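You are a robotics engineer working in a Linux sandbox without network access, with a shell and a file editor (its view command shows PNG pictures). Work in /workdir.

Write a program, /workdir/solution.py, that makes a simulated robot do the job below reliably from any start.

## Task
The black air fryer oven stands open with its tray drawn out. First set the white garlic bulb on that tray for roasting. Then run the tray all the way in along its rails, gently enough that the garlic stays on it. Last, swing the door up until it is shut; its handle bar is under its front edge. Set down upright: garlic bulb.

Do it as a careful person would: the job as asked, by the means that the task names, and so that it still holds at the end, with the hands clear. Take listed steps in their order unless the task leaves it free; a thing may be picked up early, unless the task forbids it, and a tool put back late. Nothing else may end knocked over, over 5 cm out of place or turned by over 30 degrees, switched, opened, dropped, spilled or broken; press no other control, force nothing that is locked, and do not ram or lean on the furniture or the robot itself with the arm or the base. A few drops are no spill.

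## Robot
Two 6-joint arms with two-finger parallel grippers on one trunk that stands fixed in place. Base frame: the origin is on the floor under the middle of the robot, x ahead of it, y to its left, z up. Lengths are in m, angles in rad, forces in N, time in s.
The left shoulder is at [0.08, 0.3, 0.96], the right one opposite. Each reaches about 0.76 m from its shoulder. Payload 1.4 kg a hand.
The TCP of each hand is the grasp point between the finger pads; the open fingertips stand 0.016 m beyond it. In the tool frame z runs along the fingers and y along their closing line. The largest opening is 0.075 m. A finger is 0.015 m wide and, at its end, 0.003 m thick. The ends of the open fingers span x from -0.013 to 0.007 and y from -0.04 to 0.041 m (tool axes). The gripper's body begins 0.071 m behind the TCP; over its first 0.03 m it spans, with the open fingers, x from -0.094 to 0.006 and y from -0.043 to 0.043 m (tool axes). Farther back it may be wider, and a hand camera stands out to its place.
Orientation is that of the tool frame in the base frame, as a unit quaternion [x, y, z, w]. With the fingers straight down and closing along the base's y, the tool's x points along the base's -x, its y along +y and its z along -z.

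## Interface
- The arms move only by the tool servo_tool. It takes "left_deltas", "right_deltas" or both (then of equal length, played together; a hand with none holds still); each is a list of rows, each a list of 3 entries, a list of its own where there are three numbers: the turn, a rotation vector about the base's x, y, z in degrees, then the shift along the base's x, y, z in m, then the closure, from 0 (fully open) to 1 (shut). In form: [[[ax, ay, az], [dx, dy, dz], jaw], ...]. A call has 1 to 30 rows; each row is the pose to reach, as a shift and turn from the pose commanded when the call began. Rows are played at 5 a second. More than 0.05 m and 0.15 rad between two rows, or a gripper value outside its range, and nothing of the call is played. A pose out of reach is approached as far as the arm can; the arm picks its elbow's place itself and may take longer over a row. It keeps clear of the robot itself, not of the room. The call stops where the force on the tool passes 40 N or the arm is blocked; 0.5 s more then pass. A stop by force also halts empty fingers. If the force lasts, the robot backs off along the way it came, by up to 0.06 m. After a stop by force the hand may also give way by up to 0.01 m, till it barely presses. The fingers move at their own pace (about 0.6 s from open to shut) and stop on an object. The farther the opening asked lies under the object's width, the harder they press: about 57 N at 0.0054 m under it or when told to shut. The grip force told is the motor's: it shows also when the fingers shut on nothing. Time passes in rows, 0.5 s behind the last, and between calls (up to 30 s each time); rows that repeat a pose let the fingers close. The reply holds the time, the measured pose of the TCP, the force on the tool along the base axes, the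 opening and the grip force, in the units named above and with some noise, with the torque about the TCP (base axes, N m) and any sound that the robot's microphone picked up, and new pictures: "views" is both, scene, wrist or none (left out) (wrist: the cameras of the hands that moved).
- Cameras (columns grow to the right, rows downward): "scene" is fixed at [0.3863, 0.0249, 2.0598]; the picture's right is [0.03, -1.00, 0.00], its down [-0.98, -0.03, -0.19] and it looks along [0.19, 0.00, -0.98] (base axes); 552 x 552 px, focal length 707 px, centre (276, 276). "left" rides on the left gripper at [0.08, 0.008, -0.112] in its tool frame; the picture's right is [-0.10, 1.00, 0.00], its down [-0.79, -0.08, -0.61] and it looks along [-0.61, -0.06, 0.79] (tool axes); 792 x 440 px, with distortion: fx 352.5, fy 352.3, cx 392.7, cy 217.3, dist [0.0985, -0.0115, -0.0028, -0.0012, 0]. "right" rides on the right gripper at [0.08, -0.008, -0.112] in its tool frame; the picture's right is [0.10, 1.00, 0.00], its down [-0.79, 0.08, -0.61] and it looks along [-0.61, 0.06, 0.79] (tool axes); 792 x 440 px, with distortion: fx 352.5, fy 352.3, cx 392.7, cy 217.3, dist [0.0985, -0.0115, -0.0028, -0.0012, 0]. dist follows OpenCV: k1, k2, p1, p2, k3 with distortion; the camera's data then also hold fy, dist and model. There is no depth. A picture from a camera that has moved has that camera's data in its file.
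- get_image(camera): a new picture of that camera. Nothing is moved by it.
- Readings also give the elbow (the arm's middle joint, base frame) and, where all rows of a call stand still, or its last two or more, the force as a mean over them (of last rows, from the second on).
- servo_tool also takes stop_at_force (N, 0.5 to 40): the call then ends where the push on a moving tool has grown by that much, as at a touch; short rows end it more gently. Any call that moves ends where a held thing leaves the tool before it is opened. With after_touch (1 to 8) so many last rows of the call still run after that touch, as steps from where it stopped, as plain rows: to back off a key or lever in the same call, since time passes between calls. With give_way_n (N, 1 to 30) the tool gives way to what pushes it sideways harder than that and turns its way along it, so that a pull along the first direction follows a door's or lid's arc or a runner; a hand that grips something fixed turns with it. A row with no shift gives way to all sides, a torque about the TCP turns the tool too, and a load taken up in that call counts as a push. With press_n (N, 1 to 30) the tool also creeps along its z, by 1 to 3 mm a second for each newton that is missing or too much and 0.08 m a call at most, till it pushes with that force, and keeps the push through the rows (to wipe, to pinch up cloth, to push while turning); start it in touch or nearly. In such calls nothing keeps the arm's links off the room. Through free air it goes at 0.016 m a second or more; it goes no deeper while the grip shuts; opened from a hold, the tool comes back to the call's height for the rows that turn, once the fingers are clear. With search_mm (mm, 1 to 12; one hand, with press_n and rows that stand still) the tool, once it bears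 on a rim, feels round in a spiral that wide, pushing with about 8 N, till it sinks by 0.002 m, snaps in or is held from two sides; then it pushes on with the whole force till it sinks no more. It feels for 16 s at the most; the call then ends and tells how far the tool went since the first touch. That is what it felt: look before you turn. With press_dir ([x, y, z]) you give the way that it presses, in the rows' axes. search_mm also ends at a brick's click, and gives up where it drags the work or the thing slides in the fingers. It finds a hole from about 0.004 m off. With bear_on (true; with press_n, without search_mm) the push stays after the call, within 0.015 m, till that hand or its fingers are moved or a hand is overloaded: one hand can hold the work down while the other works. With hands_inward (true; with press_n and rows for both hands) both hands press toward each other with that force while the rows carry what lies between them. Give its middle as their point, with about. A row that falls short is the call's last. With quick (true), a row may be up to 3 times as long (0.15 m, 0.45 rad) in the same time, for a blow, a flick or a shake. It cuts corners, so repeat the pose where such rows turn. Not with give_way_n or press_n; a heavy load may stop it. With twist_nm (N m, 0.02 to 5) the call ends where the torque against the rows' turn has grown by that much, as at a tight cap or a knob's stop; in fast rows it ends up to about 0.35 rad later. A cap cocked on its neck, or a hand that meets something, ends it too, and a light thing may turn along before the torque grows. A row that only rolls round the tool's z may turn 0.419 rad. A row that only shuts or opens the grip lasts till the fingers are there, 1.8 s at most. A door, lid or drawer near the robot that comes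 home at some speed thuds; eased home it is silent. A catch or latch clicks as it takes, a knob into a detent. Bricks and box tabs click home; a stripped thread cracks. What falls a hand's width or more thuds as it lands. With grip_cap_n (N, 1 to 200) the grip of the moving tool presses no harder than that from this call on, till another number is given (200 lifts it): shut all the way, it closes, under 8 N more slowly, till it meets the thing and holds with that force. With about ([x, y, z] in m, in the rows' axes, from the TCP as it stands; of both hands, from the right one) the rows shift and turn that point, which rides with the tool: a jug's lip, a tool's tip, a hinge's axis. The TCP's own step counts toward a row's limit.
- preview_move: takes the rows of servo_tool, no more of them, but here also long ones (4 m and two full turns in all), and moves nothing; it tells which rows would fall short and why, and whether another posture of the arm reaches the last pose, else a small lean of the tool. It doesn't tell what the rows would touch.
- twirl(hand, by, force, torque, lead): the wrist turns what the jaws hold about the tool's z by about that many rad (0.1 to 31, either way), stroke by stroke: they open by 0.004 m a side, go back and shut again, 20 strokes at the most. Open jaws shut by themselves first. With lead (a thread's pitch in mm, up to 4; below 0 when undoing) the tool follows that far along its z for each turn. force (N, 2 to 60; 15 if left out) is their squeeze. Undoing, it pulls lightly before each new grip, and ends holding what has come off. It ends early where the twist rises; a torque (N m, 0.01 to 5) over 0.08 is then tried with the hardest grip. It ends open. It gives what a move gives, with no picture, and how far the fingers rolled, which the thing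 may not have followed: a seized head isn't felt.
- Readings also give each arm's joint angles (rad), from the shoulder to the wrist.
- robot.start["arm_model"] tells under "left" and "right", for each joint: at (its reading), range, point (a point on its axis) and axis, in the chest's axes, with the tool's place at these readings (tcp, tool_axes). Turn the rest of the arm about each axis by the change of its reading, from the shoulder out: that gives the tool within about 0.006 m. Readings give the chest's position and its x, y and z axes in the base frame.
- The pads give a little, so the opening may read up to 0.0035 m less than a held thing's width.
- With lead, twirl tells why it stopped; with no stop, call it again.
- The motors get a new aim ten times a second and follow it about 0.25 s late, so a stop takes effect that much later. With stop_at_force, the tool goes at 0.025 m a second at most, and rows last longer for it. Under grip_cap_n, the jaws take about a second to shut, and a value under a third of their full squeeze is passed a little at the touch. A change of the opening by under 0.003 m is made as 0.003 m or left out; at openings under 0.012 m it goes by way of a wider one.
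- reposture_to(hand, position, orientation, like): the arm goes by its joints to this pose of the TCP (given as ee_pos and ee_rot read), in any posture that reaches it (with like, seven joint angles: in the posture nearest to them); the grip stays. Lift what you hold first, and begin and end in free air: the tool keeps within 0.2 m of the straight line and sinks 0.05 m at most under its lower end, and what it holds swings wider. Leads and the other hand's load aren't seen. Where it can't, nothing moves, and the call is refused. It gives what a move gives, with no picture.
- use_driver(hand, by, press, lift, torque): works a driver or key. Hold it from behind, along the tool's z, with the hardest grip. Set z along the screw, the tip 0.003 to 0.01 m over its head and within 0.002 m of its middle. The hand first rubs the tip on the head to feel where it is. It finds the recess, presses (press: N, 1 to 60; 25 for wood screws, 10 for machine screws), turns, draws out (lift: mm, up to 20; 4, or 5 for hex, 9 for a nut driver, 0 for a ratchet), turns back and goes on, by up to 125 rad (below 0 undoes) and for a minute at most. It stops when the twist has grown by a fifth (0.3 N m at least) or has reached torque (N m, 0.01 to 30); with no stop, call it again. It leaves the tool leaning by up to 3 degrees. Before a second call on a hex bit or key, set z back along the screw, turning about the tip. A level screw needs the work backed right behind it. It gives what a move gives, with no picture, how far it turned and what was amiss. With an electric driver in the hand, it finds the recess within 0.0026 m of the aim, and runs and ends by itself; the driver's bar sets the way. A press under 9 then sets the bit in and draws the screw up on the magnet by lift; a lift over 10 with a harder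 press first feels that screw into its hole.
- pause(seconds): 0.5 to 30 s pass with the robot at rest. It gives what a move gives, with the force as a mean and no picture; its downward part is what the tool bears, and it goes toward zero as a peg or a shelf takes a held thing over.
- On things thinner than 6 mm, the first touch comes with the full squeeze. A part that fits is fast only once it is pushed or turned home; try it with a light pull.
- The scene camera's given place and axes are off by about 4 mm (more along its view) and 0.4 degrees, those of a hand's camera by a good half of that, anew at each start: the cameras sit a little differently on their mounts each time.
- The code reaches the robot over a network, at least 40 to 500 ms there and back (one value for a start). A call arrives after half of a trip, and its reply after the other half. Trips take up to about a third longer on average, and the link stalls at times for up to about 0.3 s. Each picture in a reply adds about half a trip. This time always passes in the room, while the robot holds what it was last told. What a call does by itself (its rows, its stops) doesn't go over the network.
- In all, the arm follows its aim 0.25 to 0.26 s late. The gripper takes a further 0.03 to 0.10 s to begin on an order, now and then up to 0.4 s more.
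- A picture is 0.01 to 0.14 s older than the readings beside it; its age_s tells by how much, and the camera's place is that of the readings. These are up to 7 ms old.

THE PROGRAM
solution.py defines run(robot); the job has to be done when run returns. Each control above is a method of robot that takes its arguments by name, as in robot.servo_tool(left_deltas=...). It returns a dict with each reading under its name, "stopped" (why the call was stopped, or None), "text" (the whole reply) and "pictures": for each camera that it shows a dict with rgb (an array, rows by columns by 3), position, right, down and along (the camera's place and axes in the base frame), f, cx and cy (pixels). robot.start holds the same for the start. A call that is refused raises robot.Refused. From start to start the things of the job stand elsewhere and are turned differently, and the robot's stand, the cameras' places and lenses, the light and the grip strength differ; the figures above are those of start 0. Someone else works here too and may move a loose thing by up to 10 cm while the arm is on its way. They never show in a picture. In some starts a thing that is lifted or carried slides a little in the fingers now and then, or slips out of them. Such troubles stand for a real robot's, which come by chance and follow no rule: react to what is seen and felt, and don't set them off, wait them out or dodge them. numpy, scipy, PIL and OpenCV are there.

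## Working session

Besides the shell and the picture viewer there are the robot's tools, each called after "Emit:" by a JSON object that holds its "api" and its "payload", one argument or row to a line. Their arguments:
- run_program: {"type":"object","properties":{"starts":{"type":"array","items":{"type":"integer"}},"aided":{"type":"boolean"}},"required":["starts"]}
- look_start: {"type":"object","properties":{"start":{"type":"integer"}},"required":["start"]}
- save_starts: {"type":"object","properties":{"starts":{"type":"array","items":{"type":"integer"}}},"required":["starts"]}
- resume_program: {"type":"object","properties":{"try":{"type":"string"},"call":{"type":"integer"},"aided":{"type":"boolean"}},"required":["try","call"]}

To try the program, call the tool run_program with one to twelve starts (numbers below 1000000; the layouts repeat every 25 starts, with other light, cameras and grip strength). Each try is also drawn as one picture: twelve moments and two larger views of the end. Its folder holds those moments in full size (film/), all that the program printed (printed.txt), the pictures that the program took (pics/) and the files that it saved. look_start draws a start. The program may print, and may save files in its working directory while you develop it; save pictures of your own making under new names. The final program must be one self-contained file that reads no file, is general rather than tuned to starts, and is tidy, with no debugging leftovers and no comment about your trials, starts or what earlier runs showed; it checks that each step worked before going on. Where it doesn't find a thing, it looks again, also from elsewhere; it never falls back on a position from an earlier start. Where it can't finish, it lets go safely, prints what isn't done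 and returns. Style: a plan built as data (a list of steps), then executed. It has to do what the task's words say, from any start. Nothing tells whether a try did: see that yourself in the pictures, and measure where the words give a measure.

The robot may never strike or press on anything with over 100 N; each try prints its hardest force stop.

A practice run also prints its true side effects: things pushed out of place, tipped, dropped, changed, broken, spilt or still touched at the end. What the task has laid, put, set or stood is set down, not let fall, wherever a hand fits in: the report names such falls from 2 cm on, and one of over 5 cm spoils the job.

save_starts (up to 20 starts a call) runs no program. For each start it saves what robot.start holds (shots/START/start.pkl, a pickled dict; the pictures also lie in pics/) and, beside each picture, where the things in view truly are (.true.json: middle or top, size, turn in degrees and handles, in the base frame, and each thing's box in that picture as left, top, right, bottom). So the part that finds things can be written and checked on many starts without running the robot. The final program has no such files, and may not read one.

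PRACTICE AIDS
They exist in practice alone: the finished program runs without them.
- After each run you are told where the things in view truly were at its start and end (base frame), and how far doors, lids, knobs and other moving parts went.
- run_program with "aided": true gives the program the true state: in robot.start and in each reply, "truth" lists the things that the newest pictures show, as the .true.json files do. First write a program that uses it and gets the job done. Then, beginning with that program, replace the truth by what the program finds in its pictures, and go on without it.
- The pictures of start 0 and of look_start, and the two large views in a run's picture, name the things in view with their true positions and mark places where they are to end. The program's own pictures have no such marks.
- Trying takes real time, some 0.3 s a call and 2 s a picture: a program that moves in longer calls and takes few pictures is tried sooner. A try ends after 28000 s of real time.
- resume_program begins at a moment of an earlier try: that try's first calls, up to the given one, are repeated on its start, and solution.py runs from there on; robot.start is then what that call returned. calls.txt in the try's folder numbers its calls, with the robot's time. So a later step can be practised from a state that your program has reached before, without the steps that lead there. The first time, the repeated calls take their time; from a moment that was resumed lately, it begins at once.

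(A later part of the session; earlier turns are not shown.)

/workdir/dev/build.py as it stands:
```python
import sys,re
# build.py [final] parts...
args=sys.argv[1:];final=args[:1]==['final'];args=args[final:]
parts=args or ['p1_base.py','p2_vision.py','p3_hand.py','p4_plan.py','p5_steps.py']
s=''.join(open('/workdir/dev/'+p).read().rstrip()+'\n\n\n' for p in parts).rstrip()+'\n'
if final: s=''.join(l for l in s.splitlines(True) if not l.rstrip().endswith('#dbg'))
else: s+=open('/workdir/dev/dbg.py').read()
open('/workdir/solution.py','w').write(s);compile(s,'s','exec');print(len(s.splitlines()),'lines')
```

```bash
cd /workdir/dev; cat p5_steps.py
```

```text
# ---------------------------------------------------------------- the job

GOOD_OUTLINE, GOOD_EDGES = 0.36, 0.4
FINGERTIP = 0.016 * Z

# The door's swing: its angle, the hand's yaw and pitch (degrees), and how far the
# command leads the soft wrist to bear the door's weight (m). First the hand turns
# with the bar; then it lets the bar pivot in a light grip and comes level.
DOOR_LIFT = [(79, 0, 26, 0.04), (73, 0, 32, 0.045), (65, 0, 39, 0.045), (57, 0, 46, 0.045), (52, 0, 50, 0.045)]
DOOR_CLOSE = [(54, 0, 35, 0.025), (54, 0, 20, 0.025), (54, -3, 8, 0.03), (46, -6, 6, 0.05), (38, -9, 4, 0.045),
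              (30, -12, 2, 0.035), (22, -15, 0, 0.025), (14, -15, 0, 0.015), (6, -15, 0, 0.005), (2, -15, 0, 0)]


def require(condition, complaint):
    if not condition:
        raise Trouble(complaint)


class Job:
    def __init__(self, robot):
        self.robot = robot  #dbg
        self.hands = self.left, self.right = Hand(robot, "left"), Hand(robot, "right")
        self.kitchen = Kitchen()
        self.maybe_tipped = False

    @property
    def oven(self):
        return self.kitchen.oven

    # ---- moving and looking

    def rest(self, hand):
        goal = Pose(np.array([0.33, 0.93 * hand.column[1], 1.03]), attitude(0, 45))
        if np.linalg.norm(hand.position - goal.position) > 0.04:
            hand.go(*(self.kitchen.way(hand, hand.pose, goal, 0.02)[1:] if self.oven else [goal]), speed=0.2)

    def travel(self, hand, goal):
        self.rest(self.left if hand is self.right else self.right)
        require(hand.go(*self.kitchen.way(hand, hand.pose, goal, 0.03)[1:], speed=0.2), "the hand's way is blocked")

    def scene(self):
        self.right.play([self.right.aim], views="scene")
        view = View(self.right.reply["pictures"]["scene"])
        for hand in self.hands:
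            hand.hide_in(view)
        return view

    def sight(self, hand, parts, reach):
        """Correct where the hand is taken to be by the edges of these parts of the oven."""
        view = hand.look(self.oven.axes)
        edges = [edge for part in parts for edge in part(self.oven, view.eye)]
        shift, match = align_edges(view, edges, (reach,) * 3, reach / 8)
        view.move(np.eye(3), view.eye, -shift)
        overlay(view, 'sight', edges); note('sight', 'tilt', np.degrees(hand.tilt).round(1), 'off', mm(hand.offset - shift), 'shift', mm(shift), match)  #dbg
        require(match > GOOD_EDGES, "the oven's edges are not where they were expected")
        hand.offset = hand.offset - shift
        return view

    def survey(self):
        for hand in self.hands:
            self.rest(hand)
        view = self.scene()
        self.kitchen.oven = self.oven or find_oven(view)
        require(self.oven, "the oven is not in sight")
        garlic = find_garlic(view, self.oven)
        overlay(view, 'survey', (), garlic); note('survey', garlic and mm(self.oven.local(garlic.waist)), garlic and garlic.match, true_of(self.robot, 'garlic'))  #dbg
        require(garlic, "the garlic is not in sight")
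        self.kitchen.garlic, self.kitchen.berries = garlic, find_berries(view)

    def inspect(self):
        """See from two sides how the garlic lies."""
        waist, views = self.kitchen.garlic.waist, []
        _, poses, hand = max(((*self.kitchen.lookouts(hand), hand) for hand in self.hands), key=lambda way: way[0])
        require(poses, "no hand can get a look at the garlic")
        for pose in poses:
            self.travel(hand, pose)
            views.append(hand.look(self.oven.axes))
        lie = fit_lie(views, waist, 0.028)
        keep(views, waist); [overlay(v, f'lie{i}', (), fit_garlic(v, lie, 0.015)) for i, v in enumerate(views)]; note('inspect', hand.name, [ypr(p.axes)[0] for p in poses], tilt_of(lie.axis), heading(lie.axis), lie.match, mm(lie.waist - waist), true_of(self.robot, 'garlic'))  #dbg
        require(lie.match > GOOD_OUTLINE, "the garlic is not where it was")
        height = self.oven.floor_at(waist) + waist_height(tilt_of(lie.axis))
        self.kitchen.garlic = Bulb(np.r_[waist[:2], height], lie.axis)

    # ---- the garlic

    def sight_garlic(self, hand, reach, least_match=GOOD_OUTLINE, trust_depth=1.0, room=None):
        """Correct where the hand is taken to be by the garlic's outline."""
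        view, garlic = hand.look(room), self.kitchen.garlic
        seen = fit_garlic(view, garlic, reach)
        miss, line = seen.waist - garlic.waist, unit(garlic.waist - view.eye)
        overlay(view, 'pick', (), seen); note('pick', hand.name, 'tilt', np.degrees(hand.tilt).round(1), 'miss', mm(miss), 'off', mm(hand.offset - miss), seen.match, ypr(hand.axes), true_of(self.robot, 'garlic'))  #dbg
        require(seen.match > least_match and np.linalg.norm(miss) < reach + 0.005, "the garlic is not where it was")
        hand.offset = hand.offset - miss + (1 - trust_depth) * (miss @ line) * line

    def approach(self):
        """Plan the next carry and go to its start; plan it anew once the hand's errors are known."""
        carry = self.kitchen.next_carry(self.hands, *self.hands)
        for _ in range(2):
            hand, planned = carry.hand, carry.pick_axes
            note('carry', hand.name, carry.room, carry.merit, ypr(planned), mm(carry.hold), mm(self.oven.local(carry.goal.waist)), ypr(carry.put_axes), tilt_of(carry.goal.axis))  #dbg
            require(carry.room > -0.02, "the garlic is out of reach")
            self.travel(hand, Pose(self.kitchen.garlic.waist - planned @ carry.hold + standoff(planned), planned))
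            self.sight_garlic(hand, 0.028, room=self.oven.axes)
            carry = self.kitchen.next_carry([hand], *self.hands)
            if np.linalg.norm(turn_vector(carry.pick_axes @ planned.T)) < 0.2:
                break
        note('carry!', hand.name, carry.room, carry.merit, ypr(carry.pick_axes), mm(carry.hold), mm(self.oven.local(carry.goal.waist)), ypr(carry.put_axes), tilt_of(carry.goal.axis))  #dbg
        require(carry.room > -0.01, "the garlic is out of reach")
        return carry

    def pick(self, carry):
        """Close in on the garlic by sight and grip it. Gives the garlic in tool axes."""
        hand, axes, garlic = carry.hand, carry.pick_axes, self.kitchen.garlic
        grasp = garlic.waist - axes @ carry.hold
        hand.ease(grasp + 0.45 * standoff(axes), axes, 0.009)
        self.sight_garlic(hand, 0.01)
        hand.ease(grasp, axes)
        self.sight_garlic(hand, 0.006, least_match=0.2, trust_depth=0.3)
        hand.ease(grasp, axes)
        note('grasp', mm((garlic.waist - hand.position) @ hand.axes))  #dbg
        hand.grip(0, rows=1)
        held = Bulb((garlic.waist - hand.position) @ hand.axes * [1, 0, 1], garlic.axis @ hand.axes)
        note('gripped', mm(held.waist), hand.opening)  #dbg
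        require(0.036 < hand.opening < 0.06 and np.linalg.norm(held.waist - carry.hold) < 0.008,
                "the fingers have no good hold of the garlic")
        return held

    def lower(self, hand, position):
        """Lower the hand toward a position, and on till what it holds stands firm."""
        hand.nudge(position + 0.006 * Z - hand.position, speed=0.04)
        for _ in range(12):
            height = hand.position[2]
            hand.nudge(-0.004 * Z)
            note('down', mm(hand.position - position), mm(hand.lag), hand.opening)  #dbg
            if hand.opening < 0.03 or height - hand.position[2] < 0.001 and hand.lag[2] < -0.006:
                break
        hand.nudge(hand.lag * [0, 0, -0.6])

    def set_down(self, carry, held):
        """Carry the garlic to its goal. If the way is barred, set it down where it is."""
        hand = carry.hand
        goal = Pose(carry.goal.waist - carry.put_axes @ held.waist, carry.put_axes)
        lifted, above = (Pose(position + 0.025 * Z, axes) for position, axes in (hand.pose, goal))
        arrived = hand.go(lifted, *self.kitchen.way(hand, lifted, above, 0.018, held), above, speed=0.12)
        if hand.opening > 0.03:
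            waist = hand.position + hand.axes @ held.waist
            height = waist[2] - self.oven.floor_at(waist) - GARLIC_WAIST
            self.lower(hand, goal.position if arrived else hand.position - height * Z)
        require(hand.opening > 0.03, "the garlic slipped from the fingers")
        require(arrived, "the garlic's way was barred")
        self.kitchen.garlic = carry.goal._replace(waist=np.r_[(hand.position + hand.axes @ held.waist)[:2],
                                                              carry.goal.waist[2]])

    def move_garlic(self):
        self.survey()
        if self.maybe_tipped:
            self.inspect()
        self.maybe_tipped = True
        carry = self.approach()
        hand = carry.hand
        try:
            self.set_down(carry, self.pick(carry))
        finally:
            if hand.closure:
                hand.grip(FULL_OPENING)
            hand.go((hand.position + 0.7 * standoff(hand.axes), hand.axes), speed=0.08)
        self.maybe_tipped = tilt_of(carry.goal.axis) > 12

    def garlic_on_tray(self):
        if self.oven.floor_at(self.kitchen.garlic.waist) < COUNTER_Z + TRAY_BOTTOM:
            return False
        self.maybe_tipped = True
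        self.inspect()
        return tilt_of(self.kitchen.garlic.axis) < 20

    # ---- the tray

    def face_oven(self):
        hand = self.left
        self.rest(self.right)
        self.rest(hand)
        hand.grip(FULL_OPENING, rows=1)
        hand.go((self.oven.world([-0.333, 0, 0.106]), attitude(-10, 30)))
        return self.sight(hand, (handle_edges, door_end_edges, tray_front_edges), 0.03)

    def run_tray_in(self):
        hand, oven, y = self.left, self.oven, 0.06

        def tip_at(point, yaw, pitch):
            axes = attitude(yaw, pitch, -90)
            return Pose(point - axes @ FINGERTIP, axes)

        def tip_x():
            return oven.local(hand.position + hand.axes @ FINGERTIP)[0]

        self.face_oven()
        hand.grip(0.008, rows=1)
        try:
            hand.go(tip_at(oven.world([-0.285, y, 0.105]), -10, 22), tip_at(oven.on_tray(-0.037, y, 0.094), -10, 22))
            self.sight(hand, (tray_front_edges,), 0.008)
            hand.ease(*tip_at(oven.on_tray(-0.012, y, 0.085), -10, 22), 0.002)
            hand.go(tip_at(oven.world([TRAY_FRONT + TRAY_TRAVEL - 0.012, y, 0.085]), -12, 12), speed=0.05)
            stalls = 0
            for _ in range(12):
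                before = tip_x()
                hand.nudge(0.003 * oven.axes @ X)
                stalls = stalls + 1 if tip_x() - before < 0.001 else 0
                note('push', tip_x(), mm(hand.lag))  #dbg
                if stalls >= 2 and hand.lag @ oven.axes @ X > 0.008:
                    break
            oven.tray_in = min(tip_x() - TRAY_FRONT, TRAY_TRAVEL)
        finally:
            hand.go(tip_at(oven.world([min(tip_x(), -0.085), y, 0.105]), -10, 15), tip_at(oven.world([-0.3, y, 0.105]), -10, 15))
        require(stalls >= 2 and oven.tray_in > TRAY_TRAVEL - 0.014, "the tray is not all the way in")
        oven.tray_in = TRAY_TRAVEL

    def garlic_inside(self):
        hand, oven = self.left, self.oven
        hand.grip(FULL_OPENING, rows=1)
        view = hand.look(oven.axes)
        seen = fit_garlic(view, Bulb(self.kitchen.garlic.waist + TRAY_TRAVEL * oven.axes @ X), 0.025)
        overlay(view, 'inside', (), seen); note('inside', mm(oven.local(seen.waist)), seen.match, true_of(self.robot, 'garlic'), true_of(self.robot, 'tray'))  #dbg
        return True

    # ---- the door

    def take_bar(self, y):
        """Slide the lower finger along the counter under the handle bar, and grip. Gives the bar in tool axes."""
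        hand, oven = self.left, self.oven
        axes, opening, inward = attitude(0, 25, -90), 0.021, oven.axes @ X
        lower_tip = FINGERTIP - np.sign(axes[2, 1]) * (opening / 2 + 0.003) * Y
        hand.go((oven.world([-0.30, y, 0.07]), axes))
        self.sight(hand, (handle_edges, door_end_edges, tray_front_edges), 0.01)
        hand.grip(opening, rows=1)
        hand.ease(oven.world([-0.268, y, 0.006]) - axes @ lower_tip, axes)
        hand.nudge(-0.014 * Z, speed=0.03)
        bar = oven.on_door(BAR_ALONG, y, BAR_OUT)
        for _ in range(6):
            short = (bar - hand.position - hand.axes @ lower_tip) @ inward + 0.004
            note('in', mm(oven.local(hand.position + hand.axes @ lower_tip)), mm(hand.lag))  #dbg
            if short < 0.0015 or hand.lag @ inward > 0.005:
                break
            hand.nudge((short - 0.004 if short > 0.012 else min(short, 0.003)) * inward, speed=0.03)
        hand.nudge(0.008 * inward + (0.016 - hand.lag[2]) * Z, speed=0.03)
        note('in', mm(oven.local(hand.position + hand.axes @ lower_tip)), mm(hand.lag))  #dbg
        for force in (15, 60):
            hand.grip(0, force, rows=1)
        depth = (bar - hand.position) @ inward / (hand.axes[:, 2] @ inward)
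        note('bar', mm(depth), hand.opening, mm(oven.local(hand.position)))  #dbg
        require(0.009 < hand.opening < 0.017 and depth < 0.009, "the fingers missed the handle bar")
        return depth * Z

    def shut_door(self):
        hand, oven, y = self.left, self.oven, -0.005

        def swing(rows):
            poses = []
            for angle, yaw, pitch, lead in rows:
                position = oven.on_door(BAR_ALONG, y, BAR_OUT, np.radians(angle)) - attitude(yaw, pitch, -90) @ bar
                up = 0.45 * Z - 0.55 * attitude(yaw, pitch)[:, 0]
                poses.append((position + lead * up, attitude(yaw, pitch - 131 * lead, -90)))
            done = hand.go(*poses, speed=0.07)
            note('swing', done, door_angle(), hand.opening, mm(hand.lag))  #dbg
            return done and hand.opening > 0.009

        def door_angle():
            x, _, z = oven.local(hand.position + hand.axes @ bar)
            return np.degrees(np.arctan2(-x, z - HINGE_Z) - np.arctan2(BAR_OUT, BAR_ALONG))

        try:
            bar = self.take_bar(y)
            require(swing(DOOR_LIFT) and door_angle() < 62, "the door did not rise")
            hand.grip(0, 10, rows=1)
            require(swing(DOOR_CLOSE), "the door did not swing shut")
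            caught = False
            for _ in range(10):
                hand.nudge(0.003 * oven.axes @ X)
                note('push', door_angle(), mm(hand.lag))  #dbg
                if caught or hand.lag @ oven.axes @ X > 0.012:
                    break
                caught = "click" in hand.reply["text"]
        finally:
            hand.grip(0.03, rows=1)
            hand.nudge(-0.07 * hand.axes[:, 2])
            hand.grip(FULL_OPENING, rows=1)

    def door_is_shut(self):
        self.oven.door = 0.0
        self.sight(self.left, (handle_edges,), 0.008)
        note('door', true_of(self.robot, 'door'))  #dbg
        return True

    def clear_hands(self):
        self.left.go((np.array([0.33, 0.28, 1.05]), attitude(0, 45)))


Step = namedtuple("Step", "goal action check tries")
PLAN = [Step("set the garlic upright on the tray", Job.move_garlic, Job.garlic_on_tray, 14),
        Step("run the tray all the way in", Job.run_tray_in, Job.garlic_inside, 1),
        Step("swing the door shut", Job.shut_door, Job.door_is_shut, 1),
        Step("take the hands clear", Job.clear_hands, lambda job: True, 1)]


def carry_out(job, step):
    for _ in range(step.tries):
        try:
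            step.action(job)
            if step.check(job):
                return True
        except Trouble as trouble:
            print(f"Trying to {step.goal}: {trouble}.")
            note('TROUBLE', trouble)  #dbg
    return False


def run(robot):
    job = Job(robot)
    for index, step in enumerate(PLAN):
        if not carry_out(job, step):
            print("Not done:", "; ".join(step.goal for step in PLAN[index:]))
            return
    print("Done.")
```

```bash
cd /workdir/dev; cat dbg.py; cat e5.py; cat t7.py t8.py t9.py; cat mont.py; ls /workdir; ls /workdir/runs 2>/dev/null; ls /workdir/runs/013_start7 | head -80
```

```text
# ---- development only
import pickle as _pickle
np.set_printoptions(precision=4, suppress=True, linewidth=200)
_LOG = []
_TXT = open("notes.txt", "w")
def note(*a):
    print(f"[{len(_LOG)-1}]", *[(x.round(4) if isinstance(x, np.ndarray) else round(float(x), 3) if isinstance(x, float) else x) for x in a], file=_TXT, flush=True)
def mm(v):
    return (np.asarray(v) * 1000).round(1)
def ypr(R):
    return Rotation.from_matrix(R @ np.array([-Z, Y, X])).as_euler("ZYX", degrees=True).round(1)
def overlay(view, name, edges=(), bulb=None):
    im = (255 * (view.rgb / 255) ** .8).astype("uint8").copy()
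    for a, b, _ in edges:
        cv2.polylines(im, [(view.project(np.linspace(a, b, 8)) * 16).astype(np.int32)], False, (0, 255, 0), 1, cv2.LINE_AA, 4)
    if bulb is not None:
        for q in garlic_outline(view, bulb.waist, bulb.axis)[0]:
            cv2.circle(im, tuple((q * 16).astype(int).tolist()), 12, (0, 255, 0), -1, cv2.LINE_AA, 4)
    if im.shape[1] > 600:
        im = im[::-1, ::-1]
    cv2.imwrite(f"ov_{len(_LOG)-1:03d}_{name}.jpg", im[..., ::-1])
def keep(views, waist):
    _pickle.dump(([dict(v.__dict__, rgb=v.rgb.astype("uint8"), grey=None, free=v.free > .5) for v in views], waist), open(f"lie_{len(_LOG)-1:03d}.pkl", "wb"))
class Spy:
    def __init__(self, robot):
        self._r = robot; self.start = robot.start; _LOG.append(("start", {}, robot.start)); self.truth = robot.start.get("truth")
    def __getattr__(self, name):
        def call(**kw):
            r = getattr(self._r, name)(**kw)
            if "heard" in r["text"]: print("  HEARD", [l for l in r["text"].split("\n") if "heard" in l], file=_TXT)
            _LOG.append((name, kw, r))
            if r.get("truth"): self.truth = r["truth"]
            for h in ("left", "right"):
                if h + "_deltas" in kw:
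                    extra = [l for l in r["text"].split("\n") if not l.startswith(("left", "right", "chest", "time", "truth", "stop"))]
                    rows = kw[h + "_deltas"]
                    print(f"    c{len(_LOG)-1} {h[0]} t{r['time']} n{len(rows)} d{mm(rows[-1][1])} j{rows[-1][2]:.2f} -> {mm(r[h+'_ee_pos'])} F{r[h+'_wrist_force']} w{r[h+'_gripper_width']} g{r[h+'_grip_force']} {(r['stopped'] or '')[:90]} {str(extra)[:300] if extra else ''}", file=_TXT, flush=True)
            return r
        return call
def true_of(robot, name):
    if name == "garlic":
        return [(t["centre"], t["tilt"]) for t in robot.truth or () if t["name"] == "garlic bulb"]
    return [t["now"] for t in robot.truth or () if t["name"] == "air fryer oven " + name and "now" in t]
_run = run
def run(robot):
    try:
        _run(Spy(robot))
    finally:
        _pickle.dump(_LOG, open("log.pkl", "wb"))
# experiment: tip the garlic on purpose, and let the planner right it
def run(robot):
    job = Job(robot)
    k = job.kitchen
    def leg():
        try:
            job.move_garlic()
        except Trouble as t:
            note('TROUBLE', t)
        job.scene(); note('RESULT', true_of(robot, 'garlic'))
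        return true_of(robot, 'garlic')[0][1]
    def forced(yaw, p0, p1):
        hand = job.right
        def nc(hands, l, r):
            spot = job.oven.world([-0.2, -0.31, 0])
            a0 = attitude(heading(k.garlic.waist - hand.column), p0); a1 = attitude(heading(spot - hand.column) + yaw, p1)
            axis = a1 @ a0.T @ k.garlic.axis
            return Carry(0.01, 0.01, hand, HOLDS[0], a0, Bulb(spot + waist_height(tilt_of(axis)) * Z, axis), a1)
        return nc
    normal = k.next_carry
    leg()
    for yaw, p0, p1 in [(-20, 72, 16), (10, 20, 68)]:
        k.next_carry = forced(yaw, p0, p1)
        tilt = leg()
        k.next_carry = normal
        for _ in range(5):
            if tilt < 20: break
            tilt = leg()
    for step in PLAN:
        if not carry_out(job, step): break
from t6 import *
import kin
for s in (1,11,21):
  k,L,R=setup(s);k.berries=[];arm=kin.Arm(kin.load(s)['arm_model']['right'])
  for spot in ([-0.229,-0.29,0],[-0.229,-0.35,0]):
    w=k.oven.world(spot)+0.02*Z
    P=np.array([-10,-5,0,5,10,70,80,90,100,110,115,120,125,130,135.]);Yw=np.arange(-180,180,15.)
    room,axes=k.grasps(R,w,Yw,HOLDS[:1],P)
    print(s,w,'yaw',Yw.astype(int))
    for i,p in enumerate(P):
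        ok=''
        print(f'{p:4.0f}',' '.join('  .' if r<-0.02 else f'{r*1000:3.0f}' for r in room[0,i]+3e-5*abs(Yw)))
from t6 import *
L_=pickle.load(open('/workdir/runs/011_start1/log.pkl','rb'))
k,L,R=setup(1);E=[]
for n,kw,r in L_[1:200:6]:
    R.reply=r;sp,a=R.posture(*R.reading);q=np.degrees(r['right_joint angles'])
    E.append([a[0]-q[0],a[2]-q[4],abs(a[3])-abs(q[5]-90),abs(a[4])-abs(q[6]),np.abs(posture_axes(a)-R.reading.axes).max()])
print(np.min(E,0),np.max(E,0))
from t6 import *
from multiprocessing import Pool
def one(a):
    s,xy,h=a
    k,L,R=setup(s);p=k.oven.world([*xy,0]) if xy else k.garlic.waist.copy();p[2]=k.oven.floor_at(p)+waist_height(123)
    k.garlic=Bulb(p,tipped_axis(h,int(sys.argv[1])));return f'{s} {xy} {h}'+chain(k,L,R).replace(' | l 14 [-14, 34] h5>[-83, 50][-7, 34] t0',' T').replace(' | l 14 [-19, 32] h5>[-96, 50][-12, 34] t2',' T').replace(' h5','').replace(', ',',')
A=[(s,xy,h) for s,xy in [(1,None),(1,(-0.21,-0.27)),(2,(-0.08,0.0))] for h in range(0,360,45)]
with Pool(2) as P:
    for o in P.imap(one,A): print(o)
import sys,numpy as np
from PIL import Image,ImageDraw
# usage: mont.py out cols gamma files...
out,cols,g=sys.argv[1],int(sys.argv[2]),float(sys.argv[3])
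ims=[]
for f in sys.argv[4:]:
    im=Image.open(f).convert('RGB')
    if ('left' in f or 'right' in f): im=im.rotate(180)
    im=Image.fromarray(((np.array(im)/255.)**g*255).astype('uint8'))
    ImageDraw.Draw(im).text((4,4),'/'.join(f.split('/')[-3:]),fill=(255,255,0)); ims.append(im)
w=max(i.width for i in ims);h=max(i.height for i in ims)
M=Image.new('RGB',(w*cols,h*((len(ims)+cols-1)//cols)))
for k,i in enumerate(ims): M.paste(i,(k%cols*w,k//cols*h))
M.save(out)
dev
pics
runs
shots
solution.py
start0
002_start1
004_start0
005_start0
005_start13
005_start14
005_start18
005_start19
005_start21
005_start6
005_start7
006_start0
006_start13
007_start0
008_start0
008_start13
009_start0
009_start13
009_start19
010_start1
010_start11
010_start2
010_start21
010_start23
010_start4
011_start1
012_start1
012_start7
013_start1
013_start7
calls.txt
film
film.png
lie_012.pkl
lie_048.pkl
lie_078.pkl
lie_129.pkl
lie_166.pkl
lie_178.pkl
lie_191.pkl
lie_204.pkl
lie_217.pkl
lie_229.pkl
lie_237.pkl
lie_249.pkl
lie_261.pkl
lie_273.pkl
lie_285.pkl
lie_297.pkl
lie_309.pkl
lie_317.pkl
lie_329.pkl
lie_341.pkl
lie_353.pkl
lie_365.pkl
log.pkl
notes.txt
ov_003_survey.jpg
ov_005_pick.jpg
ov_008_survey.jpg
ov_012_lie0.jpg
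ov_012_lie1.jpg
ov_014_pick.jpg
ov_019_pick.jpg
ov_024_pick.jpg
ov_044_survey.jpg
ov_048_lie0.jpg
ov_048_lie1.jpg
ov_050_pick.jpg
ov_052_pick.jpg
ov_055_pick.jpg
ov_058_pick.jpg
ov_074_survey.jpg
ov_078_lie0.jpg
ov_078_lie1.jpg
ov_080_pick.jpg
ov_083_pick.jpg
ov_086_pick.jpg
ov_102_survey.jpg
ov_104_pick.jpg
ov_107_pick.jpg
ov_110_pick.jpg
ov_125_survey.jpg
ov_129_lie0.jpg
ov_129_lie1.jpg
ov_131_pick.jpg
ov_133_pick.jpg
ov_137_pick.jpg
ov_142_pick.jpg
ov_162_survey.jpg
ov_166_lie0.jpg
ov_166_lie1.jpg
ov_168_pick.jpg
ov_170_pick.jpg
ov_174_survey.jpg
ov_178_lie0.jpg
ov_178_lie1.jpg
ov_180_pick.jpg
ov_183_pick.jpg
ov_187_survey.jpg
ov_191_lie0.jpg
ov_191_lie1.jpg
ov_193_pick.jpg
ov_196_pick.jpg
ov_200_survey.jpg
ov_204_lie0.jpg
ov_204_lie1.jpg
ov_206_pick.jpg
ov_209_pick.jpg
ov_213_survey.jpg
```

```bash
cd /workdir/dev; python3 build.py; nproc; cat t6.py
```

```text
1211 lines
2
import pickle,json,sys,time
def note(*a): print(*a)
exec(''.join(open('/workdir/dev/'+p).read()+'\n' for p in ['p1_base.py','p2_vision.py','p3_hand.py','p4_plan.py']))
np.set_printoptions(precision=3,suppress=True,linewidth=170)
def thing(T,n): return [x for x in T if x['name']==n][0]
def ypr(R): return Rotation.from_matrix(R @ np.array([-Z, Y, X])).as_euler("ZYX", degrees=True).round(0)
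class Rb: pass
def setup(s):
    rb=Rb();rb.start=pickle.load(open(f'/workdir/shots/{s}/start.pkl','rb'));T=json.load(open(f'/workdir/shots/{s}/pics/000_scene.true.json'))['things']
    pv=thing(T,'air fryer oven door')['pivot'];o=Oven(np.array([pv[0],pv[1],COUNTER_Z]))
    k=Kitchen(o,Bulb(np.r_[thing(T,'garlic bulb')['centre'][:2],COUNTER_Z+GARLIC_WAIST]),[np.array(thing(T,'hulled strawberry')['centre'])])
    return k,Hand(rb,'left'),Hand(rb,'right')
def lie(t,h): t,h=np.radians([t,h]);return np.array([np.sin(t)*np.cos(h),np.sin(t)*np.sin(h),np.cos(t)])
def chain(k,L,R,n=6):
    t=time.time();out=''
    for leg in range(n):
        c=k.next_carry((L,R),L,R)
        if c.goal is None: return out+' NONE'
        w=c.goal.waist;tl=tilt_of(c.goal.axis)
        out+=f' | {c.hand.name[0]} {c.room*1000:.0f} {ypr(c.pick_axes)[:2].astype(int).tolist()} h{c.hold[2]*1000:.0f}>{(k.oven.local(w)[:2]*1000).round().astype(int).tolist()}{ypr(c.put_axes)[:2].astype(int).tolist()} t{tl:.0f}'+(f'@{heading(c.goal.axis):.0f}' if tl>33 else '')
        rest=0 if tl<33 else 60 if tl<75 else 123
        k.garlic=Bulb(w,lie(rest,heading(c.goal.axis)))
        if w[2]>0.98 or c.room<-0.005: break
    return out+f' {time.time()-t:.0f}s'
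if __name__=='__main__':
  for s in range(25):
    k,L,R=setup(s);print(s,chain(k,L,R))
```

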